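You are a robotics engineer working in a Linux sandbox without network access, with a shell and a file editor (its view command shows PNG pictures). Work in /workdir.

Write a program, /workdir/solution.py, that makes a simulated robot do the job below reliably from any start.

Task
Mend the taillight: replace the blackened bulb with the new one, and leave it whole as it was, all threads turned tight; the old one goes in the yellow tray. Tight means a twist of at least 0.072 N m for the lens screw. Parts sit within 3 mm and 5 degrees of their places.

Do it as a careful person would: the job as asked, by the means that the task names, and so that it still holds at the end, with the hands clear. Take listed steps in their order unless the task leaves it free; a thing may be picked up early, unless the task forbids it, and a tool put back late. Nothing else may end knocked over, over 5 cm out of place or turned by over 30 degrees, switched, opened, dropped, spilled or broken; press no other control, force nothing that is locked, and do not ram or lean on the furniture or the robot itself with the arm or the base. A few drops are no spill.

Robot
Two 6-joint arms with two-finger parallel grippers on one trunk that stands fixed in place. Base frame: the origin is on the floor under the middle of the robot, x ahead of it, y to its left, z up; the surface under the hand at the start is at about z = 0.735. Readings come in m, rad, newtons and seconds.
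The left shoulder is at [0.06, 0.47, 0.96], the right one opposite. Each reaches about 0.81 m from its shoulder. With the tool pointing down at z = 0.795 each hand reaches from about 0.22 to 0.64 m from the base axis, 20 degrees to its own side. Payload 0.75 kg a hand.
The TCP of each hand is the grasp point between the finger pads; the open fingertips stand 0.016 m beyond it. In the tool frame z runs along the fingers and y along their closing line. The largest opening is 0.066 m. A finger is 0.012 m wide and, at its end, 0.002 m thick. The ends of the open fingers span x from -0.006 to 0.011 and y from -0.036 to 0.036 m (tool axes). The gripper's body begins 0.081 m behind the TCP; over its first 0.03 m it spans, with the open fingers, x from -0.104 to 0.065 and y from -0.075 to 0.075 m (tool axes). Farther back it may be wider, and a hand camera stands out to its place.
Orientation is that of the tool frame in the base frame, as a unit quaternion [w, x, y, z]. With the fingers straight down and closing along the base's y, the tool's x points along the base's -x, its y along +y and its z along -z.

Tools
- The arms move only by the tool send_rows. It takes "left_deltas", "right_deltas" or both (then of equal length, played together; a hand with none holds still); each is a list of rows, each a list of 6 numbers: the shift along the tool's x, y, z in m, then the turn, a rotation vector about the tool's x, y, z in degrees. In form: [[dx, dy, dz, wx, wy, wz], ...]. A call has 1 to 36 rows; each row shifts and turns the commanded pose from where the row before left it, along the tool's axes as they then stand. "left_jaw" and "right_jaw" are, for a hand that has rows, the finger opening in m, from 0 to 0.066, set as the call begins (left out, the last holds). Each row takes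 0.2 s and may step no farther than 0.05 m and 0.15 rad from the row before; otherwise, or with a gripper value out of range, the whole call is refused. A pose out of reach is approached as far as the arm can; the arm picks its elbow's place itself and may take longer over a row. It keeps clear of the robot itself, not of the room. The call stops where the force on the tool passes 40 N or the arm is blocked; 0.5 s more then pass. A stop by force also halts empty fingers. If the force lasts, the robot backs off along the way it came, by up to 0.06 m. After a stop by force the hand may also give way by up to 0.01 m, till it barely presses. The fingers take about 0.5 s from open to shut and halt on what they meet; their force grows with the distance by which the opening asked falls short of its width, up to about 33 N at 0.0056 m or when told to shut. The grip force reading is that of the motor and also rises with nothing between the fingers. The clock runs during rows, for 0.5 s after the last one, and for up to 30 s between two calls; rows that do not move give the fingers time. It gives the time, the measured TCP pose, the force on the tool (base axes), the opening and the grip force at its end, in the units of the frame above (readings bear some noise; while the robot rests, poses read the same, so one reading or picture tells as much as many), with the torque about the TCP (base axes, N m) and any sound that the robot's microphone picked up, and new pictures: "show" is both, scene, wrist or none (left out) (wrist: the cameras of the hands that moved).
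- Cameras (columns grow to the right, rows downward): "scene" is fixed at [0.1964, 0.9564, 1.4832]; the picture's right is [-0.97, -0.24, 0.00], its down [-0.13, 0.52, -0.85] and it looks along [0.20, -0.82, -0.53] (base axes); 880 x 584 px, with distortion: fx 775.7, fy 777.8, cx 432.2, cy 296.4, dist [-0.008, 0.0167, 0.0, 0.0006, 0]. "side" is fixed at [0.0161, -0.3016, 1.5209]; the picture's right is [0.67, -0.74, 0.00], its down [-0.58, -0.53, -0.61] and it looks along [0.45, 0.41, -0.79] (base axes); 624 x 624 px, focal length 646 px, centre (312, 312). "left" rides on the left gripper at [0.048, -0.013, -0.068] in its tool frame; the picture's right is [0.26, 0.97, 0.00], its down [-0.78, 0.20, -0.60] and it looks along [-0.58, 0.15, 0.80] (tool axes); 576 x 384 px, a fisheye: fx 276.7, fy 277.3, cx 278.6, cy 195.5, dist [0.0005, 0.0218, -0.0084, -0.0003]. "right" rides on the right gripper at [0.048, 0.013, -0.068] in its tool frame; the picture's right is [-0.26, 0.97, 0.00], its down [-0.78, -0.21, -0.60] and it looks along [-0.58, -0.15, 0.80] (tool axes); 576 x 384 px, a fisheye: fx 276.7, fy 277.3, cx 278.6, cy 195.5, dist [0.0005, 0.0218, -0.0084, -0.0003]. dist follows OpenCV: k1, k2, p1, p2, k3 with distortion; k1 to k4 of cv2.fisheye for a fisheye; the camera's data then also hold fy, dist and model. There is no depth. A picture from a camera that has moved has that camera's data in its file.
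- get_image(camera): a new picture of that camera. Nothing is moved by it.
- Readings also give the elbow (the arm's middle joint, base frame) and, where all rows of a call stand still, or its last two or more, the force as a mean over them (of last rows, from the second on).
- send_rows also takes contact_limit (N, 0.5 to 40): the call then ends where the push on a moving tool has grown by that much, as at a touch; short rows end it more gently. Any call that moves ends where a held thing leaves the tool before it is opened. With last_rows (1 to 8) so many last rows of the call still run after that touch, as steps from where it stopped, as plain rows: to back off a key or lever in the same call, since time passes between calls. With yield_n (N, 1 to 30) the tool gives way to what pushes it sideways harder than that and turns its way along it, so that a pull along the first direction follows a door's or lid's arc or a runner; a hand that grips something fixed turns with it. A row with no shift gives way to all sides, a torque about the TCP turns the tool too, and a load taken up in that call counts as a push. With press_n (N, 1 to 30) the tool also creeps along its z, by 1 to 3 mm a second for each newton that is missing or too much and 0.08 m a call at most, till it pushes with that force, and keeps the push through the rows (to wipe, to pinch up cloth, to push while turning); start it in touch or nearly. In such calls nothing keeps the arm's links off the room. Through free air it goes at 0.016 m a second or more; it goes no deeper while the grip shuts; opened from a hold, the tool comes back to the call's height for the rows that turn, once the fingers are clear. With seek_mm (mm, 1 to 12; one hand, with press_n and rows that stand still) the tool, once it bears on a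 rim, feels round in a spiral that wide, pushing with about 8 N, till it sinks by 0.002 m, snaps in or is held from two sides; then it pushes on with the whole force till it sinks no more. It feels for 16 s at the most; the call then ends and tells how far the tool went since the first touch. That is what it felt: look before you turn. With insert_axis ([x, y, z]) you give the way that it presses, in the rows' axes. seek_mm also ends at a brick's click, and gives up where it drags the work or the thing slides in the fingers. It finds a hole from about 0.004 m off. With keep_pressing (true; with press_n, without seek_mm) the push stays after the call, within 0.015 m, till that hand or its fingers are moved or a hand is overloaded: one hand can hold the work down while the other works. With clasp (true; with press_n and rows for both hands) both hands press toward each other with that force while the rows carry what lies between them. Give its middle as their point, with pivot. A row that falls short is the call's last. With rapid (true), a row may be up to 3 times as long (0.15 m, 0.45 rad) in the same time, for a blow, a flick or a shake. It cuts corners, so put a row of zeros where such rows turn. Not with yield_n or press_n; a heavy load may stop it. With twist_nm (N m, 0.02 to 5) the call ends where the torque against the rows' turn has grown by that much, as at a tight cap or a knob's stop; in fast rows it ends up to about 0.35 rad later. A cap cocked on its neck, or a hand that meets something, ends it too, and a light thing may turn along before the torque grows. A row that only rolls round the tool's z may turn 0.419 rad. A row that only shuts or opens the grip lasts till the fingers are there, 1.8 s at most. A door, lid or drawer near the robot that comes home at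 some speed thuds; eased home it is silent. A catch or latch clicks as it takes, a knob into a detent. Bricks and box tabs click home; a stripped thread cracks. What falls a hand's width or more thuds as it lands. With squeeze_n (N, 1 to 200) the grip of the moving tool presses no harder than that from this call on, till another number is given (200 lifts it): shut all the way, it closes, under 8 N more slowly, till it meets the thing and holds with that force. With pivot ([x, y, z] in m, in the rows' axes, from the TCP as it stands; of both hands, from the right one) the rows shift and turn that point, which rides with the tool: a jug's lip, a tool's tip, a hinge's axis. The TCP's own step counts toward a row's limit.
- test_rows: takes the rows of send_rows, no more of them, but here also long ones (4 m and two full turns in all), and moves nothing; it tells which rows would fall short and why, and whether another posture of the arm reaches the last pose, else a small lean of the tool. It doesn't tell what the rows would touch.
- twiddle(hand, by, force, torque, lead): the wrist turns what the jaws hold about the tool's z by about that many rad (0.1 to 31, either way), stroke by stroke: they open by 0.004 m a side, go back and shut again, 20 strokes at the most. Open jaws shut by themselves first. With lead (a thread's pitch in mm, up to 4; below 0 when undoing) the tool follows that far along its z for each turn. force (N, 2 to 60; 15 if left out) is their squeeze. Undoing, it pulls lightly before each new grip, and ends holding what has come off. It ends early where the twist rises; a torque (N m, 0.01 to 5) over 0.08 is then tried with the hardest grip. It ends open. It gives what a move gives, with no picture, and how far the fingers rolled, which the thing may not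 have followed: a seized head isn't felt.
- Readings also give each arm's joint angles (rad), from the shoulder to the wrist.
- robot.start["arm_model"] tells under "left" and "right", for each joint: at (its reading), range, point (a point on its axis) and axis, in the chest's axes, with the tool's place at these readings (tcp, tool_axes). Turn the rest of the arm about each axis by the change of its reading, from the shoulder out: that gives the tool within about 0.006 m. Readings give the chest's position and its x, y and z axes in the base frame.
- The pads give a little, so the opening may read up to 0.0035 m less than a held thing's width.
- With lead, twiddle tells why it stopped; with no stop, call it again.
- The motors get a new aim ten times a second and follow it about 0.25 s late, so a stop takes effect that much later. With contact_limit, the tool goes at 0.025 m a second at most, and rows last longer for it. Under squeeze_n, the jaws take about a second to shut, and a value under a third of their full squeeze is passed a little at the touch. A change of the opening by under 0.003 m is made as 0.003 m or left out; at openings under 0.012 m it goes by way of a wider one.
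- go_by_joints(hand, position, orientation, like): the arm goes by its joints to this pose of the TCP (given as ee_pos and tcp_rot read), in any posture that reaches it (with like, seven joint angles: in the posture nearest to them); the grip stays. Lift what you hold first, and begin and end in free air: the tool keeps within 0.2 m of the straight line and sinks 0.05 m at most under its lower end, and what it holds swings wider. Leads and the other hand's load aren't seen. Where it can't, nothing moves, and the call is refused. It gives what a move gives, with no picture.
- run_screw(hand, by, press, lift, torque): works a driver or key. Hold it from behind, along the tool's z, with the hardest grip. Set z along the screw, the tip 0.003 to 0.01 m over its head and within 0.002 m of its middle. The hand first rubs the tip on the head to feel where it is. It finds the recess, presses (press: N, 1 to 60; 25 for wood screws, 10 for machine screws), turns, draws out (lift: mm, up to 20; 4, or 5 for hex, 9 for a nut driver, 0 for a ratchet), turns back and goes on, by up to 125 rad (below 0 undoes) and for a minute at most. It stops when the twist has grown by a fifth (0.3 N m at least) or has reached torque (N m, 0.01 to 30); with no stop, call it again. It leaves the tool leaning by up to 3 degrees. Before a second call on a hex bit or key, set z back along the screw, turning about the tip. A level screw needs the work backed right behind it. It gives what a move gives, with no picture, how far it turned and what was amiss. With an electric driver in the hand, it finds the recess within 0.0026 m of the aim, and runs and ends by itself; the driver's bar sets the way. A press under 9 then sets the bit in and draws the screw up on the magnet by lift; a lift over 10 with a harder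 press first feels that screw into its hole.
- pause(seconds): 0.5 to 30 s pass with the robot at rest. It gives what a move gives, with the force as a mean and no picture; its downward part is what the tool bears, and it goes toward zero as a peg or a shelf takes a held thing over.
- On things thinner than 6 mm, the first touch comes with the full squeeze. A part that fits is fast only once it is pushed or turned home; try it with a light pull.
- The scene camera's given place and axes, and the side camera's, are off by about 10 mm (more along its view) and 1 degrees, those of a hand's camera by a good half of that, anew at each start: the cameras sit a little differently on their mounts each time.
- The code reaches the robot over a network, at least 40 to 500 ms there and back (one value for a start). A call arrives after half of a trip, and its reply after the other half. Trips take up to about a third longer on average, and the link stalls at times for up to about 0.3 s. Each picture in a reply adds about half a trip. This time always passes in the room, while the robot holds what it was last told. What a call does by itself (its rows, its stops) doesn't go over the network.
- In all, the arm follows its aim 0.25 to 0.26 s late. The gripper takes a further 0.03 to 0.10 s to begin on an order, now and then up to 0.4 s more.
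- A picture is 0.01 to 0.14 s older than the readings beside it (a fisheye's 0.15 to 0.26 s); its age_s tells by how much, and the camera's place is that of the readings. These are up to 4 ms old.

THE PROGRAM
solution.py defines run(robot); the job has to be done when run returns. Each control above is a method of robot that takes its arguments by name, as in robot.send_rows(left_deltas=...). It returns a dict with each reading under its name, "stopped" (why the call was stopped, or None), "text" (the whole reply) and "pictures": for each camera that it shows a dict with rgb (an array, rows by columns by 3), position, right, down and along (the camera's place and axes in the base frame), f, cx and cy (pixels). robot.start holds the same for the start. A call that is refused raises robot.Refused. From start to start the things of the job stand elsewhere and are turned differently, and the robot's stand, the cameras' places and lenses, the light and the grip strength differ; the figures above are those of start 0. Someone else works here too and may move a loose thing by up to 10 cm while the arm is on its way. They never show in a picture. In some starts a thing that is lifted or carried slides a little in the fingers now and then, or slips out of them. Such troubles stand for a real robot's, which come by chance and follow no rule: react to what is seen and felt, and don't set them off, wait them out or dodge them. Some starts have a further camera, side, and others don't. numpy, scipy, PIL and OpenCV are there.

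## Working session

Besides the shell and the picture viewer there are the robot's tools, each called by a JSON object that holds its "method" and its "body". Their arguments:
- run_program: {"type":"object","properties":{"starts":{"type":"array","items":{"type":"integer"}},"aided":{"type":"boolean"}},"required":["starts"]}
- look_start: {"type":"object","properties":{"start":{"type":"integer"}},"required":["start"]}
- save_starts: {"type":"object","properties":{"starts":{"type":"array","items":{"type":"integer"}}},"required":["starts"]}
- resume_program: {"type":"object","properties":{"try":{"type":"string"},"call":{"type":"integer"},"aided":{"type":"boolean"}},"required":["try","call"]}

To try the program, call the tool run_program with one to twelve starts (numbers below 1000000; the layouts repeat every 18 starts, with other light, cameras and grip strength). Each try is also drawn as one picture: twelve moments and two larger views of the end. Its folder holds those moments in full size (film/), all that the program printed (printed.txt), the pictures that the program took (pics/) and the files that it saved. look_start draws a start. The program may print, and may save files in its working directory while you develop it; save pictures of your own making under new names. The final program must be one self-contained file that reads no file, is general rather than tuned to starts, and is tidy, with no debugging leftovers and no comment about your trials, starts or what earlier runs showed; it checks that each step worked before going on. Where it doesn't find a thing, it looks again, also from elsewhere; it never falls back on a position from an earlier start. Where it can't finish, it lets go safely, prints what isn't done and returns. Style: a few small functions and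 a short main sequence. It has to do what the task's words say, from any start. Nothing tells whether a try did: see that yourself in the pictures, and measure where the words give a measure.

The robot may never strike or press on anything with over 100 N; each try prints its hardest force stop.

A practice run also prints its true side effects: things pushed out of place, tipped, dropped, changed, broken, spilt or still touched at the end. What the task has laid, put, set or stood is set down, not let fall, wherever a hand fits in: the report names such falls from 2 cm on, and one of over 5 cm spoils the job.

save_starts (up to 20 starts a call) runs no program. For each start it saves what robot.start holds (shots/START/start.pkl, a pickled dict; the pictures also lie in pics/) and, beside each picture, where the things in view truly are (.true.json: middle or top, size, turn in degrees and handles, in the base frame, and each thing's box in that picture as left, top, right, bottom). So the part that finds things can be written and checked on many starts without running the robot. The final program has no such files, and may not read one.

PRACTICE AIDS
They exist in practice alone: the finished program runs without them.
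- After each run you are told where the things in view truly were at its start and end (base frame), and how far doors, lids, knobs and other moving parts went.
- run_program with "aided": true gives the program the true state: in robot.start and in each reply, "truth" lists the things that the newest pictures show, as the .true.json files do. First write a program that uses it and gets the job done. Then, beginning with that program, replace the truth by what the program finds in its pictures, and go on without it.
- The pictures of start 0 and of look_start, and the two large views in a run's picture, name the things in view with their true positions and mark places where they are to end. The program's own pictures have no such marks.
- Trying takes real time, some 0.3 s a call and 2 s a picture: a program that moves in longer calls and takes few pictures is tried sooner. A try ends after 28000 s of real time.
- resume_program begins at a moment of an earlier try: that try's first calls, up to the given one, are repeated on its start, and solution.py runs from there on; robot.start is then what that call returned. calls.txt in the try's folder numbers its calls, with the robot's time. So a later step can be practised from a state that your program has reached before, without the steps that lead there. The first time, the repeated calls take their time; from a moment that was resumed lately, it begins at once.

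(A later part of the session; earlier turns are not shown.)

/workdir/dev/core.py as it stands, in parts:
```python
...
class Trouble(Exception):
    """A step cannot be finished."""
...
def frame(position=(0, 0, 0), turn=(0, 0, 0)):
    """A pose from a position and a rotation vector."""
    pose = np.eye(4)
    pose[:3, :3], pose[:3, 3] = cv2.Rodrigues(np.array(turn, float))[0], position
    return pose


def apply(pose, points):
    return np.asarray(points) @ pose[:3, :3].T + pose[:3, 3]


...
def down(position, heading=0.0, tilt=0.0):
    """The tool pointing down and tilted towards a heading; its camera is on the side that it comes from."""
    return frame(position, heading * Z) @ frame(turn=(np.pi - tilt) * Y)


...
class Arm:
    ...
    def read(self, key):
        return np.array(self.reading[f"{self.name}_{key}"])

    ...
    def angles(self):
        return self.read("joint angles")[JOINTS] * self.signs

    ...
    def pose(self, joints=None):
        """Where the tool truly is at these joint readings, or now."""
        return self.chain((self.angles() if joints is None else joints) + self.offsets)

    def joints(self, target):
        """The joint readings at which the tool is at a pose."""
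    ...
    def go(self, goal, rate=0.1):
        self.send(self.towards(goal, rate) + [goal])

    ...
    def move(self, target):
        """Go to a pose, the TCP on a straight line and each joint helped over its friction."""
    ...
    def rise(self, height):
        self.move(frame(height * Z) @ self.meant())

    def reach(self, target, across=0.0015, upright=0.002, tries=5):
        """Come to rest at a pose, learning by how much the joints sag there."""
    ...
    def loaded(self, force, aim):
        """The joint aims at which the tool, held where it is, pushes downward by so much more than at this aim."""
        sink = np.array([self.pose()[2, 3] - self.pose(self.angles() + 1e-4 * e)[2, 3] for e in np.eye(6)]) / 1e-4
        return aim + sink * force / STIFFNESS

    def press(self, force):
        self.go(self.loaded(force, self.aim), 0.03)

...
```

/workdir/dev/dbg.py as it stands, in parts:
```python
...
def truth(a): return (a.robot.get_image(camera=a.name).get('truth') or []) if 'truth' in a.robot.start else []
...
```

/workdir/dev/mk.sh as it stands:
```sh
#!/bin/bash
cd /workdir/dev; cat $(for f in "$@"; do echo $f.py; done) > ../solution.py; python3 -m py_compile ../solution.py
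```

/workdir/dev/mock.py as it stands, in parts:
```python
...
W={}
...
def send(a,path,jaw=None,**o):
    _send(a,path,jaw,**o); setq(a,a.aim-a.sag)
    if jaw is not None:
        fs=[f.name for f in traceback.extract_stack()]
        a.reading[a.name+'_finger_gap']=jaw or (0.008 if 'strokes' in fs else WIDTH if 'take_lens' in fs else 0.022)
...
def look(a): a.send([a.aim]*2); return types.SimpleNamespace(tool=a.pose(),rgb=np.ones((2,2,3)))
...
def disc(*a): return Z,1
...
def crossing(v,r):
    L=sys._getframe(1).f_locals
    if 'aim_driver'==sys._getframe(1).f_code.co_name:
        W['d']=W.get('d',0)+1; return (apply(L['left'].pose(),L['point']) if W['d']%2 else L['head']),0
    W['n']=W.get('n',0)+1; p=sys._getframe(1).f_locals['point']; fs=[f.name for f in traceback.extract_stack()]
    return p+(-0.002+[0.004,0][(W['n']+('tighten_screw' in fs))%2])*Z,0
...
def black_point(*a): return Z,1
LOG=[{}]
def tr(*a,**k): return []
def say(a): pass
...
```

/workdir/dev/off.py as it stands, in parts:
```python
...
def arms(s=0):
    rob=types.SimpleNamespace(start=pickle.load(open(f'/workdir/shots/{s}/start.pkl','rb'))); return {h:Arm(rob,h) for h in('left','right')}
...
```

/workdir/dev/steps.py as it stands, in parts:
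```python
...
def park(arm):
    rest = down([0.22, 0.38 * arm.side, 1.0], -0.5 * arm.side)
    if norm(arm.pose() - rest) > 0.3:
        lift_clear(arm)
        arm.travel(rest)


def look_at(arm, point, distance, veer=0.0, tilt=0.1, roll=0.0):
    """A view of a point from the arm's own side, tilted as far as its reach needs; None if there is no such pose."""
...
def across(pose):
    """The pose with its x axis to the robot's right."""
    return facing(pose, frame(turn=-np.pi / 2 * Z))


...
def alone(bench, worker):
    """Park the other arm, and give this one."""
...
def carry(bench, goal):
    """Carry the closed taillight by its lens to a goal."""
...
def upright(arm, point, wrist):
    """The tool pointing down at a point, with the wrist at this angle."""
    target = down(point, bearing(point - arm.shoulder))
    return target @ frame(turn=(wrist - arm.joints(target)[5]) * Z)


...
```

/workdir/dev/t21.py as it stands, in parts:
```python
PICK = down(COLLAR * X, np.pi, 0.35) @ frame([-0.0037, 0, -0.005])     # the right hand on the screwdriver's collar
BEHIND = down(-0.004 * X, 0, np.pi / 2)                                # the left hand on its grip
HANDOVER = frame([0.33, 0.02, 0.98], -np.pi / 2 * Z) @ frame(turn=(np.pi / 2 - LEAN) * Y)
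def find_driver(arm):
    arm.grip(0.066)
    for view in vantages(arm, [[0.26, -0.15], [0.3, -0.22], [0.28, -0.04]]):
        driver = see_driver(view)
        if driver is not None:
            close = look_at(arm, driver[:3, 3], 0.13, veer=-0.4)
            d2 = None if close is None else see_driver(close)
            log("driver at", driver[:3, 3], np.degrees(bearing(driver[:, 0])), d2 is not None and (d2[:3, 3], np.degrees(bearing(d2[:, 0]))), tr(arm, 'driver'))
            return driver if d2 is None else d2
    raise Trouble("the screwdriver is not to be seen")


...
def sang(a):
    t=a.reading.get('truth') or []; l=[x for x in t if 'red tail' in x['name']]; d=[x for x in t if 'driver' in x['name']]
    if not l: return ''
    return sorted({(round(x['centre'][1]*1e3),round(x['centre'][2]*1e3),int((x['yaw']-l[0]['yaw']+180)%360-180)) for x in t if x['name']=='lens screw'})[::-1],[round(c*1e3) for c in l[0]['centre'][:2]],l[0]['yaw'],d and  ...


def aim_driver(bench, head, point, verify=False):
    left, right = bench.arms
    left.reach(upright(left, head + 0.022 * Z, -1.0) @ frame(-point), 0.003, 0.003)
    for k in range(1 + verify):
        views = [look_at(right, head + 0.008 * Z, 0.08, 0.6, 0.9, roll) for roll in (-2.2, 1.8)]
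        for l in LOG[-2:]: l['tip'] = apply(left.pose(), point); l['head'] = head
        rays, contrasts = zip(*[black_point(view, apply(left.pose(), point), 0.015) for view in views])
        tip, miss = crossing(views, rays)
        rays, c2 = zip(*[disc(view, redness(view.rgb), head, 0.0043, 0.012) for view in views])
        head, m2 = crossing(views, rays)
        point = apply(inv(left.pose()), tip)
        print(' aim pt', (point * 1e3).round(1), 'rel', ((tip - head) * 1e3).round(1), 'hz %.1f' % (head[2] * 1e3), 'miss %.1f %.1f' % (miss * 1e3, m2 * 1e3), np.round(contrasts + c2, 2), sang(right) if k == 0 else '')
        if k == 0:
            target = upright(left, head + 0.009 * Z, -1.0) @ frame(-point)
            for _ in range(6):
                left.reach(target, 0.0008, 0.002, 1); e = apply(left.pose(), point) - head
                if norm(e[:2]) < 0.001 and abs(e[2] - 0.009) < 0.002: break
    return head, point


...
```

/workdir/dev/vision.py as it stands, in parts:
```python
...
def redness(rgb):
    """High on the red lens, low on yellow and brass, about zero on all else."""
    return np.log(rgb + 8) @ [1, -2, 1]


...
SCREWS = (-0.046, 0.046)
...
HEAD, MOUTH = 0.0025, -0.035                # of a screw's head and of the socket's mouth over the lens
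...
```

{"method": "run_program", "body": {"starts": [130,122,125,129,127,134], "aided": true}}

```text
start 130: the program crashed; ended at 430 s after 189 calls; force stops 0; side effects: tail driver is still touched; picture: runs/064_start130/film.png
truly, at the start (base frame, m): taillight body middle [0.385, -0.029, 0.767], turned -68.0 degrees; red tail lens middle [0.391, -0.026, 0.773], turned -68.0 degrees; new bulb middle [0.359, -0.168, 0.754], turned -135.0 degrees; lens screw middle [0.373, 0.016, 0.787], turned -68.0 degrees; lens screw middle [0.409, -0.069, 0.787], turned -68.0 degrees; yellow tray top [0.414, 0.129, 0.749], turned -90.0 degrees; orange cross screwdriver middle [0.263, -0.21, 0.76], turned -90.0 degrees; taillight parts board middle [0.354, -0.07, 0.746], turned -90.0 degrees; yellow tray middle [0.414, 0.129, 0.76], turned -90.0 degrees
truly, at the end (base frame, m): taillight body middle [0.299, 0.037, 0.767], turned -94.0 degrees; red tail lens middle [0.306, 0.036, 0.773], turned -94.0 degrees; new bulb middle [0.359, -0.168, 0.754], turned -135.0 degrees; lens screw middle [0.309, 0.082, 0.787], turned -94.0 degrees; lens screw middle [0.302, -0.01, 0.787], turned -94.0 degrees; yellow tray top [0.414, 0.129, 0.749], turned -90.0 degrees; orange cross screwdriver middle [0.329, 0.069, 0.861], turned -45.0 degrees; yellow tray middle [0.414, 0.129, 0.76], turned -90.0 degrees; taillight parts board middle [0.354, -0.07, 0.746], turned -90.0 degrees; taillight leaflet middle [0.685, -0.028, 0.868], turned -104.0 degrees; yellow patch lead middle [0.514, -0.515, 0.737]
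.293 0.053] -90.0
== carry 114.4
lens left 0.9295 [ 0.3891 -0.0222  0.7942] -67.5225 [-0.1938 -0.1381]
pre left 0.9718 [ 0.2931 -0.1522 -0.0673] 0.0216
take left 0.0554
set [ 0.5327 -0.0917 -0.3729] 0.0554
lens left 0.8543 [0.2935 0.0525 0.7941] -90.0131 [-0.0924  0.368 ]
driver 0.7722
driver 0.7598
driver at [ 0.2631 -0.1475  0.76  ] -90.1369 (array([ 0.2631, -0.149 ,  0.76  ]), np.float64(-90.13687849338227)) [('iver', 263, -210, 760, 0, -90)]
take 0.0261
offered [('iver', 332, -34, 946, 35, -90)]
take 0.0316
handed [('iver', 332, -34, 946, 35, -91)] 0.0316
 aim pt [  7.2   3.  168.6] rel [-6.3  4.3 19.8] hz 796.5 miss 0.4 0.3 [0.93 1.16 0.56 0.7 ] ([(96, 787, 0), (4, 787, 0)], [296, 50], -90.0, 90)
 aim pt [  7.4   1.9 167.5] rel [-0.4 -0.9  8.3] hz 797.9 miss 0.6 0.7 [0.9  1.03 0.56 0.7 ] 
{'by': 6.0, 'press': 10, 'lift': 4, 'torque': 0.08} ['turned: 0.698', 'stopped: the bit has left its recess'] F [ 0.  -1.6 -1.2] M -0.04 took 31 tip [-2.7 -4.3 -6.5] q6 0.48
 aim pt [  3.   10.1 175.9] rel [ 4.8  6.1 11.7] hz 798.4 miss 14.1 0.3 [0.24 0.08 0.53 0.72] ([(96, 787, 0), (4, 787, 0)], [296, 50], -90.0, 82)
{'by': 6.0, 'press': 10, 'lift': 4, 'torque': 0.12} ['turned: 0.0', 'stopped: the bit has slid off the head'] F [ 0.8 -0.7 -4.7] M -0.15 took 24 tip [ 80.7 -63.9   6.8] q6 -2.34
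 aim pt [-10.6  -1.1 167. ] rel [ 13.8 -11.3  33.7] hz 797.7 miss 0.4 0.3 [1.07 0.64 0.57 0.7 ] ([(96, 787, 0), (4, 787, 0)], [296, 50], -90.0, 83)
{'by': 6.0, 'press': 10, 'lift': 4, 'torque': 0.18} ['turned: 0.0', 'stopped: the bit has slid off the head'] F [ 1.1 -0.1 -4.9] M -0.12 took 22 tip [ 59.4 -58.3  29. ] q6 -1.79
 aim pt [ -6.2  -0.3 166.1] rel [-9.1  4.5 22.8] hz 797.7 miss 0.1 0.2 [0.87 1.13 0.54 0.67] ([(90, 787, 0), (-2, 787, 0)], [301, 44], -92.0, 85)
{'by': 6.0, 'press': 10, 'lift': 4, 'torque': 0.27} ['turned: 0.0', 'stopped: the arm has no room here'] F [-0.5 -0.5 -0.6] M 0.14 took 26 tip [ 77.2 -78.1  -4. ] q6 -3.08
Stopped: the left arm cannot reach [0.288 0.107 0.902]. Not done: drive; return
Traceback (most recent call last):
  File "solution.py", line 1696, in run
    _run2(robot); raise RuntimeError('experiment only, not the job')
                  ^^^^^^^^^^^^^^^^^^^^^^^^^^^^^^^^^^^^^^^^^^^^^^^^^^
RuntimeError: experiment only, not the job

start 122: the program crashed; ended at 571 s after 234 calls; force stops 0; side effects: tail driver is still touched; picture: runs/064_start122/film.png
truly, at the start (base frame, m): taillight body middle [0.322, 0.07, 0.767], turned -133.0 degrees; red tail lens middle [0.327, 0.066, 0.773], turned -133.0 degrees; new bulb middle [0.445, -0.13, 0.754], turned 13.0 degrees; lens screw middle [0.359, 0.099, 0.787], turned -133.0 degrees; lens screw middle [0.295, 0.032, 0.787], turned -133.0 degrees; yellow tray top [0.442, 0.22, 0.749], turned -89.0 degrees; orange cross screwdriver middle [0.298, -0.122, 0.76], turned -89.0 degrees; taillight parts board middle [0.385, 0.019, 0.746], turned -89.0 degrees; yellow tray middle [0.442, 0.22, 0.76], turned -89.0 degrees; taillight leaflet middle [0.699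, -0.006, 0.868], turned -74.0 degrees
truly, at the end (base frame, m): taillight body middle [0.345, 0.024, 0.767], turned -88.0 degrees; red tail lens middle [0.351, 0.024, 0.773], turned -88.0 degrees; new bulb middle [0.445, -0.13, 0.754], turned 13.0 degrees; lens screw middle [0.349, 0.07, 0.787], turned -88.0 degrees; lens screw middle [0.353, -0.022, 0.787], turned -88.0 degrees; yellow tray top [0.442, 0.22, 0.749], turned -89.0 degrees; orange cross screwdriver middle [0.215, 0.382, 0.935], turned 129.0 degrees; yellow tray middle [0.442, 0.22, 0.76], turned -89.0 degrees; yellow patch lead middle [0.514, -0.465, 0.737]
r 0.684
driver 0.7511
driver at [ 0.299 -0.062  0.76 ] -91.8558 False [('iver', 298, -122, 760, 0, -89)]
take 0.0253
offered [('iver', 327, -31, 943, 35, -89)]
take 0.0322
handed [('iver', 328, -30, 945, 35, -89)] 0.0322
 aim pt [ 11.   -0.6 168.5] rel [-10.2   1.5  17.2] hz 797.6 miss 0.2 0.3 [1.09 1.15 0.65 0.71] ([(119, 787, 0), (29, 787, 0)], [335, 74], -78.0, 90)
 aim pt [ 10.7  -0.5 168.8] rel [-0.1  0.6  8.4] hz 796.8 miss 0.0 0.1 [0.99 0.96 0.65 0.67] 
{'by': 6.0, 'press': 10, 'lift': 4, 'torque': 0.08} ['turned: 0.0', 'stopped: the bit has slid off the head'] F [ 0.3 -0.1 -5.1] M 0.03 took 31 tip [ 35.4 -52.8   1.3] q6 -0.84
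 aim pt [ 16.2   1.6 168.5] rel [-12.3  -4.8  40.2] hz 781.7 miss 0.2 0.9 [1.08 1.07 0.03 0.03] ([(93, 787, 0), (2, 787, 0)], [345, 48], -82.0, 92)
{'by': 6.0, 'press': 10, 'lift': 4, 'torque': 0.12} ['turned: 0.0', 'stopped: the bit has slid off the head'] F [ 0.7 -0.2 -5.7] M 0.07 took 12 tip [ 32.8 -58.1  14.3] q6 -0.68
 aim pt [ 15.2   1.5 168.2] rel [-9.1 10.1  8.4] hz 796.3 miss 0.4 0.3 [1.04 0.97 0.01 0.  ] ([(72, 787, 0), (-19, 787, 0)], [351, 27], -87.0, 92)
{'by': 6.0, 'press': 10, 'lift': 4, 'torque': 0.18} ['turned: 0.0', 'stopped: the bit has slid off the head'] F [ 1.7 -1.9 -5.4] M -0.09 took 22 tip [ 67.7 -50.4  15.6] q6 -1.77
 aim pt [ 14.6   1.9 167.8] rel [-1.6  2.9 23.5] hz 798.0 miss 0.5 0.6 [1.13 1.01 0.01 0.  ] ([(72, 787, 0), (-19, 787, 0)], [351, 27], -87.0, 92)
{'by': 6.0, 'press': 10, 'lift': 4, 'torque': 0.27} ['turned: 0.0', 'stopped: the bit has slid off the head'] F [-0.1  0.1 -6. ] M -0.12 took 20 tip [ 65.6 -48.9  17.3] q6 -1.70
 aim pt [ 15.4   2.5 168.5] rel [ 12.  -24.2  45.6] hz 773.8 miss 0.4 0.4 [1.1  0.98 0.01 0.  ] ([(70, 787, 0), (-22, 787, 0)], [351, 24], -88.0, 92)
{'by': 6.0, 'press': 10, 'lift': 4, 'torque': 0.4} ['turned: 0.0', 'stopped: the bit has slid off the head'] F [ 1.3 -0.5 -5.2] M -0.1 took 12 tip [ 59.7 -57.5  41.7] q6 -1.35
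Stopped: the left hand does not get to [0.367 0.042 0.964]. Not done: drive; return
Traceback (most recent call last):
  File "solution.py", line 1696, in run
    _run2(robot); raise RuntimeError('experiment only, not the job')
                  ^^^^^^^^^^^^^^^^^^^^^^^^^^^^^^^^^^^^^^^^^^^^^^^^^^
RuntimeError: experiment only, not the job

start 125: the program crashed; ended at 409 s after 191 calls; force stops 0; side effects: tail driver is still touched; picture: runs/064_start125/film.png
truly, at the start (base frame, m): taillight body middle [0.482, -0.084, 0.767], turned -84.0 degrees; red tail lens middle [0.489, -0.083, 0.773], turned -84.0 degrees; new bulb middle [0.467, -0.23, 0.754], turned 58.0 degrees; lens screw middle [0.484, -0.037, 0.787], turned -84.0 degrees; lens screw middle [0.494, -0.129, 0.787], turned -84.0 degrees; yellow tray top [0.49, 0.074, 0.749], turned -90.0 degrees; orange cross screwdriver middle [0.338, -0.265, 0.76], turned -90.0 degrees; taillight parts board middle [0.429, -0.125, 0.746], turned -90.0 degrees; yellow tray middle [0.49, 0.074, 0.76], turned -90.0 degrees
truly, at the end (base frame, m): taillight body middle [0.358, 0.059, 0.767], turned -89.0 degrees; red tail lens middle [0.364, 0.06, 0.773], turned -89.0 degrees; new bulb middle [0.467, -0.23, 0.755], turned 59.0 degrees; lens screw middle [0.364, 0.106, 0.787], turned -88.0 degrees; lens screw middle [0.365, 0.014, 0.787], turned -89.0 degrees; yellow tray top [0.49, 0.074, 0.749], turned -90.0 degrees; orange cross screwdriver middle [0.213, 0.38, 0.939], turned 137.0 degrees; taillight parts board middle [0.429, -0.125, 0.746], turned -90.0 degrees
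0.9263 [ 2.9002 -3.6455 -8.2304] [-0.      0.1926  0.0576  0.0753 -1.9607  1.8866] [1.5247 0.8453 0.8292 0.8767 0.3806 1.0963 0.2051 0.5649] [ 0.495  -0.0844] -83.324
calibrate right 0.9805 [-0.6373  9.919  -7.4193] [ 0.      0.0802 -0.0719 -2.2924 -0.7682 -0.9082] [0.4485 0.3839 0.3482 0.4511 0.9872 0.4643] [ 0.4957 -0.0895] -82.6849
align [-0.2255  0.4339]
spot [0.347 0.071] -90.0
== carry 123.9
lens right 0.6048 [ 0.4929 -0.0867  0.7944] -82.0163 [-0.2429 -0.5622]
pre right 0.9859 [ 0.6321 -0.5045 -0.2789] -0.2788
take right 0.0553
set [ 0.3608 -1.1392  1.1987] 0.0553
lens left 0.8065 [0.3486 0.0727 0.7937] -91.2829 [ 0.1791 -0.0123]
driver 0.5841
driver 0.7124
driver at [ 0.3424 -0.2061  0.76  ] -93.5746 False [('iver', 338, -265, 760, 0, -90)]
take 0.025
offered [('iver', 325, -28, 944, 38, -89)]
take 0.0312
handed [('iver', 325, -28, 945, 38, -90)] 0.0312
 aim pt [ 10.2  -1.8 165.3] rel [-13.5   0.3  20.6] hz 797.8 miss 0.3 0.3 [0.92 1.15 0.65 0.7 ] ([(121, 787, 0), (29, 787, 0)], [344, 75], -91.0, 91)
 aim pt [  9.5   0.4 165.9] rel [0.2 1.4 7.9] hz 797.6 miss 0.1 0.1 [0.88 0.88 0.61 0.66] 
{'by': 6.0, 'press': 10, 'lift': 4, 'torque': 0.08} ['turned: 0.0', 'stopped: the bit has slid off the head'] F [ 1.1 -0.2 -5.8] M -0.12 took 30 tip [ 55.  -49.3  21.1] q6 -1.56
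 aim pt [ 13.7   1.4 166.2] rel [-9.8  1.2 17.1] hz 804.3 miss 0.1 0.8 [0.97 1.06 0.03 0.03] ([(106, 787, 1), (14, 787, 0)], [364, 60], -89.0, 91)
{'by': 6.0, 'press': 10, 'lift': 4, 'torque': 0.12} ['turned: 0.0', 'stopped: the bit has slid off the head'] F [ 2.3 -0.6 -5.7] M -0.09 took 23 tip [ 58.1 -49.4  18.3] q6 -1.54
 aim pt [ 13.2  -0.9 164. ] rel [-8.3  6.5 14.4] hz 816.5 miss 0.3 1.1 [1.01 1.   0.03 0.02] ([(106, 787, 1), (14, 787, 0)], [364, 60], -89.0, 91)
{'by': 6.0, 'press': 10, 'lift': 4, 'torque': 0.18} ['turned: 0.0', 'stopped: the bit has slid off the head'] F [ 1.  -1.4 -4.9] M -0.08 took 22 tip [ 56.1 -52.4  22.7] q6 -1.43
Stopped: the left hand does not get to [0.38  0.109 1.002]. Not done: drive; return
Traceback (most recent call last):
  File "solution.py", line 1696, in run
    _run2(robot); raise RuntimeError('experiment only, not the job')
                  ^^^^^^^^^^^^^^^^^^^^^^^^^^^^^^^^^^^^^^^^^^^^^^^^^^
RuntimeError: experiment only, not the job

start 129: the program crashed; ended at 417 s after 209 calls; force stops 0; side effects: tail driver is still touched; picture: runs/064_start129/film.png
truly, at the start (base frame, m): taillight body middle [0.426, -0.105, 0.767], turned -90.0 degrees; red tail lens middle [0.432, -0.105, 0.773], turned -90.0 degrees; new bulb middle [0.323, -0.318, 0.754], turned -138.0 degrees; lens screw middle [0.433, -0.059, 0.787], turned -90.0 degrees; lens screw middle [0.432, -0.151, 0.787], turned -90.0 degrees; yellow tray top [0.44, 0.052, 0.749], turned -91.0 degrees; yellow tray middle [0.44, 0.052, 0.76], turned -91.0 degrees; taillight parts board middle [0.376, -0.146, 0.746], turned -91.0 degrees; orange cross screwdriver middle [0.284, -0.284, 0.76], turned -91.0 degrees; taillight leaflet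 middle [0.693, -0.102, 0.868], turned -84.0 degrees; orange work shirt middle [0.589, 0.345, 0.781], its own corners (two of the hem, then the upper outer ends) [[0.549, 0.385, 0.737], [0.483, 0.31, 0.737], [0.605, 0.285, 0.736], [0.513, 0.451, 0.736]], the middle of its top edge [0.59, 0.347, 0.737], 12% lying open
truly, at the end (base frame, m): taillight body middle [0.297, 0.044, 0.767], turned -90.0 degrees; red tail lens middle [0.304, 0.044, 0.773], turned -90.0 degrees; new bulb middle [0.323, -0.318, 0.755], turned -138.0 degrees; lens screw middle [0.303, 0.09, 0.787], turned -89.0 degrees; lens screw middle [0.304, -0.002, 0.787], turned -89.0 degrees; yellow tray top [0.44, 0.052, 0.749], turned -91.0 degrees; orange cross screwdriver middle [0.217, 0.385, 0.942], turned 120.0 degrees; taillight parts board middle [0.376, -0.146, 0.746], turned -91.0 degrees; orange work shirt middle [0.589, 0.345, 0.781], its own corners (two of the hem, then the upper outer ends) [[0.549, 0.385, 0.737], [0.483, 0.31, 0.737], [0.605, 0.285, 0.736], [0.513, 0.451, 0.736]], the middle of its top edge [0.59, 0.347, 0.737], 12% lying open
 334, -25, 947, 36, -88)]
take 0.0315
handed [('iver', 334, -24, 947, 36, -88)] 0.0315
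 aim pt [  9.6   4.  164.4] rel [-10.5   4.   23.4] hz 796.9 miss 0.2 0.3 [0.76 1.09 0.66 0.71] ([(91, 787, 0), (-1, 787, 0)], [304, 45], -90.0, 91)
 aim pt [  8.3   4.6 164.1] rel [2.  0.1 9. ] hz 795.9 miss 0.3 0.2 [0.75 0.86 0.62 0.72] 
{'by': 6.0, 'press': 10, 'lift': 4, 'torque': 0.08} ['turned: 0.0', 'stopped: the bit has slid off the head'] F [-4.3  4.5 -3.4] M 0.01 took 29 tip [-16.2  21.9  -1.3] q6 -0.94
 aim pt [ 11.4   4.9 162.6] rel [-4.4  3.8 22.4] hz 797.4 miss 0.3 0.3 [0.84 1.02 0.63 0.71] ([(90, 787, 0), (-2, 787, 0)], [304, 44], -90.0, 92)
{'by': 6.0, 'press': 10, 'lift': 4, 'torque': 0.12} ['turned: 0.0', 'stopped: the bit has slid off the head'] F [-2.   3.5 -3.1] M 0.05 took 13 tip [-16.4  22.1   2.5] q6 -0.94
 aim pt [ 18.5   7.5 162. ] rel [-5.9  2.1 26.1] hz 796.1 miss 0.1 0.2 [0.78 1.02 0.64 0.74] ([(90, 787, 1), (-2, 787, 1)], [304, 44], -90.0, 94)
{'by': 6.0, 'press': 10, 'lift': 4, 'torque': 0.18} ['turned: 0.0', 'stopped: the bit has slid off the head'] F [-2.   4.3 -3.8] M 0.0 took 12 tip [-20.6  23.6   9.6] q6 -0.94
 aim pt [ 18.6   7.4 160.7] rel [ 0.9 -0.1 21.9] hz 797.2 miss 0.3 0.3 [0.85 0.96 0.63 0.73] ([(90, 787, 1), (-2, 787, 1)], [304, 44], -90.0, 94)
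{'by': 6.0, 'press': 10, 'lift': 4, 'torque': 0.27} ['turned: 0.0', 'stopped: the bit has slid off the head'] F [-1.8  4.6 -3.9] M 0.01 took 12 tip [-21.3  22.1  13.7] q6 -0.94
 aim pt [ 17.7   7.8 162.7] rel [ 0.9  1.5 18.1] hz 797.1 miss 0.2 0.2 [0.84 0.93 0.62 0.75] ([(90, 787, 1), (-2, 787, 1)], [304, 44], -90.0, 94)
{'by': 6.0, 'press': 10, 'lift': 4, 'torque': 0.4} ['turned: 0.0', 'stopped: the bit has slid off the head'] F [-3.1  3.8 -3.4] M 0.01 took 11 tip [-22.2  23.8  11.1] q6 -0.94
 aim pt [ 18.2   7.6 163.7] rel [-0.7 -0.9 25.7] hz 795.8 miss 0.0 0.1 [0.71 0.89 0.62 0.69] ([(90, 787, 1), (-2, 787, 1)], [304, 44], -90.0, 94)
Stopped: the left hand does not get to [ 0.318 -0.015  0.969]. Not done: drive; return
Traceback (most recent call last):
  File "solution.py", line 1696, in run
    _run2(robot); raise RuntimeError('experiment only, not the job')
                  ^^^^^^^^^^^^^^^^^^^^^^^^^^^^^^^^^^^^^^^^^^^^^^^^^^
RuntimeError: experiment only, not the job

start 127: the program crashed; ended at 462 s after 191 calls; force stops 0; side effects: tail driver is still touched; picture: runs/064_start127/film.png
truly, at the start (base frame, m): taillight body middle [0.406, 0.06, 0.767], turned -76.0 degrees; red tail lens middle [0.413, 0.061, 0.773], turned -76.0 degrees; new bulb middle [0.348, -0.147, 0.754], turned 75.0 degrees; lens screw middle [0.402, 0.106, 0.787], turned -76.0 degrees; lens screw middle [0.423, 0.017, 0.787], turned -76.0 degrees; yellow tray top [0.425, 0.221, 0.749], turned -90.0 degrees; orange cross screwdriver middle [0.272, -0.118, 0.76], turned -90.0 degrees; taillight parts board middle [0.364, 0.022, 0.746], turned -90.0 degrees; yellow tray middle [0.425, 0.221, 0.76], turned -90.0 degrees; orange work shirt middle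 [0.589, 0.495, 0.781], its own corners (two of the hem, then the upper outer ends) [[0.549, 0.535, 0.737], [0.483, 0.46, 0.737], [0.605, 0.435, 0.736], [0.513, 0.601, 0.736]], the middle of its top edge [0.59, 0.497, 0.737], 12% lying open; taillight leaflet middle [0.719, 0.061, 0.868], turned -101.0 degrees
truly, at the end (base frame, m): taillight body middle [0.377, 0.019, 0.767], turned -82.0 degrees; red tail lens middle [0.384, 0.02, 0.773], turned -82.0 degrees; new bulb middle [0.348, -0.147, 0.754], turned 75.0 degrees; lens screw middle [0.378, 0.066, 0.787], turned -81.0 degrees; lens screw middle [0.39, -0.025, 0.787], turned -82.0 degrees; yellow tray top [0.425, 0.221, 0.749], turned -90.0 degrees; orange cross screwdriver middle [0.356, 0.154, 0.866], turned -56.0 degrees; yellow tray middle [0.425, 0.221, 0.76], turned -90.0 degrees; taillight parts board middle [0.364, 0.022, 0.746], turned -90.0 degrees; taillight leaflet middle [0.719, 0.061, 0.868], turned -101.0 degrees; orange work shirt middle [0.589, 0.495, 0.781], its own corners (two of the hem, then the upper outer ends) [[0.549, 0.535, 0.737], [0.483, 0.46, 0.737], [0.605, 0.435, 0.736], [0.513, 0.601, 0.736]], the middle of its top edge [0.59, 0.497, 0.737], 12% lying open; yellow patch lead middle [0.514, -0.515, 0.737]
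7532 [0.4157 0.0663 0.7937] -75.1502 [-0.3257  0.7647]
pre left 0.9459 [ 0.3564 -0.6068  0.9855] -0.1228
take left 0.0552
set [0.7103 0.3923 0.1675] 0.0552
lens left 0.7244 [0.3375 0.0814 0.7941] -78.3735 [0.4585 0.9917]
driver 0.5191
driver 0.3
driver 0.6914
driver 0.7048
driver at [ 0.2766 -0.056   0.76  ] -90.1369 (array([ 0.2765, -0.056 ,  0.76  ]), np.float64(-91.85575187877475)) [('iver', 272, -118, 760, 0, -90)]
take 0.0262
offered [('iver', 326, -32, 945, 36, -89)]
take 0.0319
handed [('iver', 326, -32, 945, 36, -89)] 0.0319
 aim pt [ 10.1   5.4 166.5] rel [-13.7   3.9  21.8] hz 795.9 miss 0.6 0.5 [0.92 0.89 0.56 0.52] ([(123, 787, 0), (32, 787, 0)], [335, 77], -80.0, 91)
 aim pt [ 10.3   5.  167. ] rel [-0.2  1.8  6.2] hz 797.3 miss 0.3 0.1 [0.83 0.74 0.5  0.55] 
{'by': 6.0, 'press': 10, 'lift': 4, 'torque': 0.08} ['turned: 0.0', 'stopped: the bit has slid off the head'] F [ 0.8 -0.3 -4.6] M -0.16 took 31 tip [ 72.5 -48.   12.5] q6 -1.84
 aim pt [ 12.5 -20.8 140.4] rel [ -8.4 -13.7  34.6] hz 812.9 miss 2.4 4.5 [0.29 0.19 0.   0.  ] ([(66, 787, 1), (-25, 787, 0)], [384, 20], -82.0, 101)
{'by': 6.0, 'press': 10, 'lift': 4, 'torque': 0.12} ['turned: 0.0', 'stopped: the bit has slid off the head'] F [ 2.7  0.5 -3.2] M -0.11 took 22 tip [ 42.7 -39.1  24.3] q6 -1.68
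 aim pt [  9.2 -40.6 133.4] rel [  5.2 -19.   33.1] hz 811.6 miss 8.7 2.0 [0.6  0.18 0.   0.01] ([(66, 787, 1), (-25, 787, 0)], [384, 20], -82.0, 98)
{'by': 6.0, 'press': 10, 'lift': 4, 'torque': 0.18} ['turned: 0.0', 'stopped: the bit has slid off the head'] F [ 1.4 -0.8 -3.3] M -0.01 took 24 tip [ 45.3 -27.7  22.9] q6 -2.23
 aim pt [ 11.2 -63.8 114.4] rel [ -8.  -12.3  22. ] hz 832.3 miss 8.8 1.1 [0.5  0.17 0.01 0.02] ([(66, 787, 1), (-25, 787, 0)], [384, 20], -82.0, 103)
{'by': 6.0, 'press': 10, 'lift': 4, 'torque': 0.27} ['turned: 0.0', 'stopped: the bit has slid off the head'] F [ 2.3  0.3 -2.3] M -0.15 took 24 tip [ 32.  -19.7  32.2] q6 -2.13
Stopped: the left arm cannot reach [0.332 0.189 0.919]. Not done: drive; return
Traceback (most recent call last):
  File "solution.py", line 1696, in run
    _run2(robot); raise RuntimeError('experiment only, not the job')
                  ^^^^^^^^^^^^^^^^^^^^^^^^^^^^^^^^^^^^^^^^^^^^^^^^^^
RuntimeError: experiment only, not the job

start 134: the program crashed; ended at 369 s after 184 calls; force stops 0; side effects: tail driver is still touched; picture: runs/064_start134/film.png
truly, at the start (base frame, m): taillight body middle [0.405, -0.033, 0.767], turned -70.0 degrees; red tail lens middle [0.411, -0.03, 0.773], turned -70.0 degrees; new bulb middle [0.449, -0.236, 0.754], turned 162.0 degrees; lens screw middle [0.395, 0.013, 0.787], turned -70.0 degrees; lens screw middle [0.427, -0.073, 0.787], turned -70.0 degrees; yellow tray top [0.43, 0.142, 0.749], turned -86.0 degrees; yellow tray middle [0.43, 0.142, 0.76], turned -86.0 degrees; orange cross screwdriver middle [0.301, -0.207, 0.76], turned -86.0 degrees; taillight parts board middle [0.382, -0.062, 0.746], turned -86.0 degrees; taillight leaflet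 middle [0.707, -0.113, 0.868], turned -85.0 degrees
truly, at the end (base frame, m): taillight body middle [0.327, 0.022, 0.767], turned -93.0 degrees; red tail lens middle [0.333, 0.022, 0.773], turned -93.0 degrees; new bulb middle [0.449, -0.236, 0.755], turned 162.0 degrees; lens screw middle [0.335, 0.068, 0.787], turned -93.0 degrees; lens screw middle [0.331, -0.024, 0.787], turned -93.0 degrees; yellow tray top [0.435, 0.142, 0.749], turned -83.0 degrees; orange cross screwdriver middle [0.231, 0.375, 0.941], turned -35.0 degrees; yellow tray middle [0.435, 0.142, 0.76], turned -83.0 degrees; orange work shirt middle [0.589, 0.445, 0.781], its own corners (two of the hem, then the upper outer ends) [[0.549, 0.485, 0.737], [0.483, 0.41, 0.737], [0.605, 0.385, 0.736], [0.513, 0.551, 0.736]], the middle of its top edge [0.59, 0.447, 0.737], 12% lying open; yellow patch lead middle [0.514, -0.565, 0.737]; taillight parts board middle [0.382, -0.062, 0.746], turned -86.0 degrees
     -0.366   0.413   1.244   1.114  -1.9562] [0.7253 0.6267 0.256  0.6801 0.429  0.3623 0.2213] [ 0.4028 -0.0275] -69.5234
align [ 0.2996 -0.8384]
spot [0.32  0.053] -90.0
== carry 113.3
lens right 0.8263 [ 0.4089 -0.0334  0.794 ] -70.1522 [ 0.2361 -0.174 ]
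pre right 0.8219 [0.3615 1.2058 1.0157] -0.0546
take right 0.0553
set [0.659  0.2541 0.669 ] 0.0553
lens left 0.8544 [0.3185 0.0525 0.7945] -88.8007 [-0.4247  0.428 ]
driver 0.7474
driver 0.7053
driver at [ 0.2946 -0.149   0.76  ] -90.1369 (array([ 0.2946, -0.1505,  0.76  ]), np.float64(-90.13687849338227)) [('iver', 301, -207, 760, 0, -86)]
take 0.0257
offered [('iver', 332, -27, 944, 35, -86)]
take 0.0323
handed [('iver', 334, -28, 944, 36, -87)] 0.0323
 aim pt [ 10.    9.1 165.7] rel [-13.9   8.4  22.1] hz 796.6 miss 0.1 0.0 [0.85 1.02 0.6  0.66] ([(100, 787, 0), (8, 787, 0)], [321, 54], -90.0, 91)
 aim pt [ 10.3   8.7 165.5] rel [0.  1.7 6.6] hz 798.0 miss 0.2 0.2 [0.84 0.78 0.58 0.66] 
{'by': 6.0, 'press': 10, 'lift': 4, 'torque': 0.08} ['turned: 0.052', 'stopped: the bit has slid off the head'] F [ 1.1 -1.3 -4.9] M 0.06 took 30 tip [ 16.6 -62.1 -12.7] q6 -0.29
 aim pt [ 16.6  -1.1 148.1] rel [-9.2 -3.8 48.2] hz 792.2 miss 3.2 0.4 [0.1  0.1  0.02 0.02] ([(68, 787, 0), (-24, 787, 0)], [333, 22], -93.0, 79)
{'by': 6.0, 'press': 10, 'lift': 4, 'torque': 0.12} ['turned: 0.0', 'stopped: the bit has slid off the head'] F [ 0.3 -0.7 -5.1] M 0.02 took 12 tip [ 30.4 -44.2  -3.2] q6 -0.89
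 aim pt [ 13.7 -29.1 113.8] rel [ -6.1 -27.8  55.5] hz 793.5 miss 0.5 0.1 [0.09 0.08 0.02 0.02] ([(68, 787, 0), (-24, 787, 0)], [333, 22], -93.0, 79)
{'by': 6.0, 'press': 10, 'lift': 4, 'torque': 0.18} ['turned: 0.0', 'stopped: the bit has slid off the head'] F [ 0.8 -1.2 -5. ] M 0.1 took 13 tip [ 18.7 -30.2   7.4] q6 -0.72
 aim pt [  6.5 -48.   95.1] rel [ 19.  -16.8  53.5] hz 783.4 miss 10.3 8.5 [-0.05  0.57  0.02  0.03] ([(68, 787, 0), (-24, 787, 0)], [333, 22], -93.0, 80)
Stopped: the left hand does not get to [0.331 0.135 0.888]. Not done: drive; return
Traceback (most recent call last):
  File "solution.py", line 1696, in run
    _run2(robot); raise RuntimeError('experiment only, not the job')
                  ^^^^^^^^^^^^^^^^^^^^^^^^^^^^^^^^^^^^^^^^^^^^^^^^^^
RuntimeError: experiment only, not the job
```

```bash
cd /workdir/dev; python3 - <<'E'
t=open('t21.py').read()
t=t[:t.index('def aim_driver')]
t=t.replace("BEHIND = down(-0.004 * X, 0, np.pi / 2) ","BEHIND = down([-0.004, 0, -0.006], 0, np.pi / 2) ")
t+='''
def sight(bench, head, tip):
    right = bench.arms[1]
    rolls = (-2.2, 1.8) if getattr(bench, 'flip', 0) else (1.8, -2.2); bench.flip = not getattr(bench, 'flip', 0)
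    views = [look_at(right, head + 0.008 * Z, 0.08, 0.6, 0.9, roll) for roll in rolls]
    for l in LOG[-2:]: l['tip'] = tip; l['head'] = head
    rays, contrasts = zip(*[black_point(view, tip, 0.015) for view in views])
    tip, miss = crossing(views, rays)
    rays, c2 = zip(*[disc(view, redness(view.rgb), head, 0.0043, 0.012) for view in views])
    head, m2 = crossing(views, rays)
    if max(miss, m2) > 0.0015 or min(c2) < 0.2 or min(contrasts) < 0.4: raise Trouble(f'unseen {miss} {m2} {contrasts} {c2}')
    return head, tip


def over(left, head, point, height, wrist): return upright(left, head + height * Z, wrist) @ frame(-point)


def peck(bench, head, point, wrist, force):
    left, right = bench.arms
    left.reach(over(left, head, point, 0.014, wrist), 0.002, 0.003)
    seen, tip = sight(bench, head, apply(left.pose(), point))
    head = seen + apply(left.pose(), point) - tip
    for k in range(5):
        for _ in range(5):
            left.reach(over(left, head, point, 0.006, wrist), 0.0007, 0.002, 1); e = apply(left.pose(), point) - head
            if norm(e[:2]) < 0.0009: break
        left.move(over(left, head, point, -0.001, wrist)); e = apply(left.pose(), point) - head
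        print(' down', (e * 1e3).round(1), end='')
        if norm(e[:2]) < 0.001 or k == 4: break
    left.press(force); right.look(); LOG[-1]['tip'] = LOG[-1]['head'] = head
    print(' pressed', ((apply(left.pose(), point) - head) * 1e3).round(1), left.read('ft_force'), sang(right))
    return head


def rolled(left, head, point, wrists, force):
    return [left.loaded(force, left.joints(over(left, head, point, -0.001, w)) + left.sag) for w in wrists]


def curve(bench, head, point, start, end, force, step=0.16):
    left, right = bench.arms; edges = np.linspace(start, end, int(abs(end - start) / step) + 1)
    with suppress(Trouble):
        for a, b in zip(edges, edges[1:]):
            path = rolled(left, head, point, np.linspace(a, b, int(abs(b - a) / 0.09) + 2)[1:], force); left.send(path + path[-1:])
            right.reading['truth'] = truth(right); s = sang(right)
            print('%s:%d,%d,%.1f' % (s and s[0][0][2], left.read('moment')[2] * 1e3, (left.aim[5] - left.angles()[5]) * 1e3, (apply(left.pose(), point) - head)[2] * 1e3), end=' ')
    right.look(); LOG[-1]['tip'] = LOG[-1]['head'] = head
    print('|', left.reading['stopped'], ((apply(left.pose(), point) - head) * 1e3).round(1), sang(right))
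    left.go(left.angles() + left.sag, 0.03); left.rise(0.02)


def drive(bench):
    left, right = bench.arms
    alone(bench, left)
    lens, point = across(bench.light), np.array([0.003, 0, 0.167])
    head = apply(lens, [SCREWS[0], 0, HEAD]); poses, tips = [], []
    left.reach(over(left, head, point, 0.06, 0.4), 0.003, 0.003)
    for wrist in (0.4, -2.6):
        left.reach(over(left, head, point, 0.022, wrist), 0.003, 0.003)
        head, tip = sight(bench, head, apply(left.pose(), point)); poses.append(left.pose()); tips.append(tip)
    A = np.vstack([np.c_[p[:2, :2], np.eye(2)] for p in poses]); z = np.mean([apply(inv(p), t)[2] for p, t in zip(poses, tips)])
    x = np.linalg.solve(A, np.concatenate([(t - apply(p, z * Z))[:2] for p, t in zip(poses, tips)]))
    point = np.r_[x[:2], z]; print('point', point * 1e3, 'shift', x[2:] * 1e3); head = head - np.r_[x[2:], 0]
    head = peck(bench, head, point, -2.6, 10); curve(bench, head, point, -2.6, 2.6, 10)
    head = peck(bench, head, point, 2.6, 10); curve(bench, head, point, 2.6, -2.6, 10, 0.5)
    head = peck(bench, head, point, -2.6, 16); curve(bench, head, point, -2.6, 2.6, 16, 0.25)
    park(right)


JOB = [JOB[0], ('carry', lambda b: carry(b, b.spot)), ('fetch', fetch_driver), ('drive', drive), ('return', return_driver)]
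'''
t=t.replace("log(\"driver at\"","0 and log(\"driver at\"")
open('t22.py','w').write(t)
m=open('mock.py').read()
m=m.replace("""    if 'aim_driver'==sys._getframe(1).f_code.co_name:
        W['d']=W.get('d',0)+1; return (apply(L['left'].pose(),L['point']) if W['d']%2 else L['head']),0""","""    if 'sight'==sys._getframe(1).f_code.co_name:
        W['d']=W.get('d',0)+1; return (L['tip'] if W['d']%2 else L['head']),0""").replace("LOG=[{}]","LOG=[{}]\ndef truth(a): return []")
open('mock.py','w').write(m)
E
T=t22 python3 mock.py 2>&1 | cut -c1-130 | head -30; cat > quiet.py <<'E'
def log(*a): pass
E
./mk.sh core vision steps dbg quiet t22 boom
```

```text
0 502 [] 124.0 78
1 498 [] 75.0 78
2 500 [] 89.0 78
3 510 [] -138.0 78
4 505 [] -135.0 78
5 501 [] -157.0 105
6 503 [] -106.0 78
7 505 [] -108.0 78
8 504 [] 162.0 78
9 512 [] -88.0 78
10 167 ['get_ready: there is no room to work in', 'Stopped: get_ready failed 1 times. Not done: find the taillight; carry; fetch; 
11 508 [] -92.0 78
12 503 [] 125.0 78
13 495 [] 5.0 78
14 496 [] 13.0 78
15 167 ['get_ready: there is no room to work in', 'Stopped: get_ready failed 1 times. Not done: find the taillight; carry; fetch; 
16 500 [] 31.0 78
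17 505 [] 58.0 78
```

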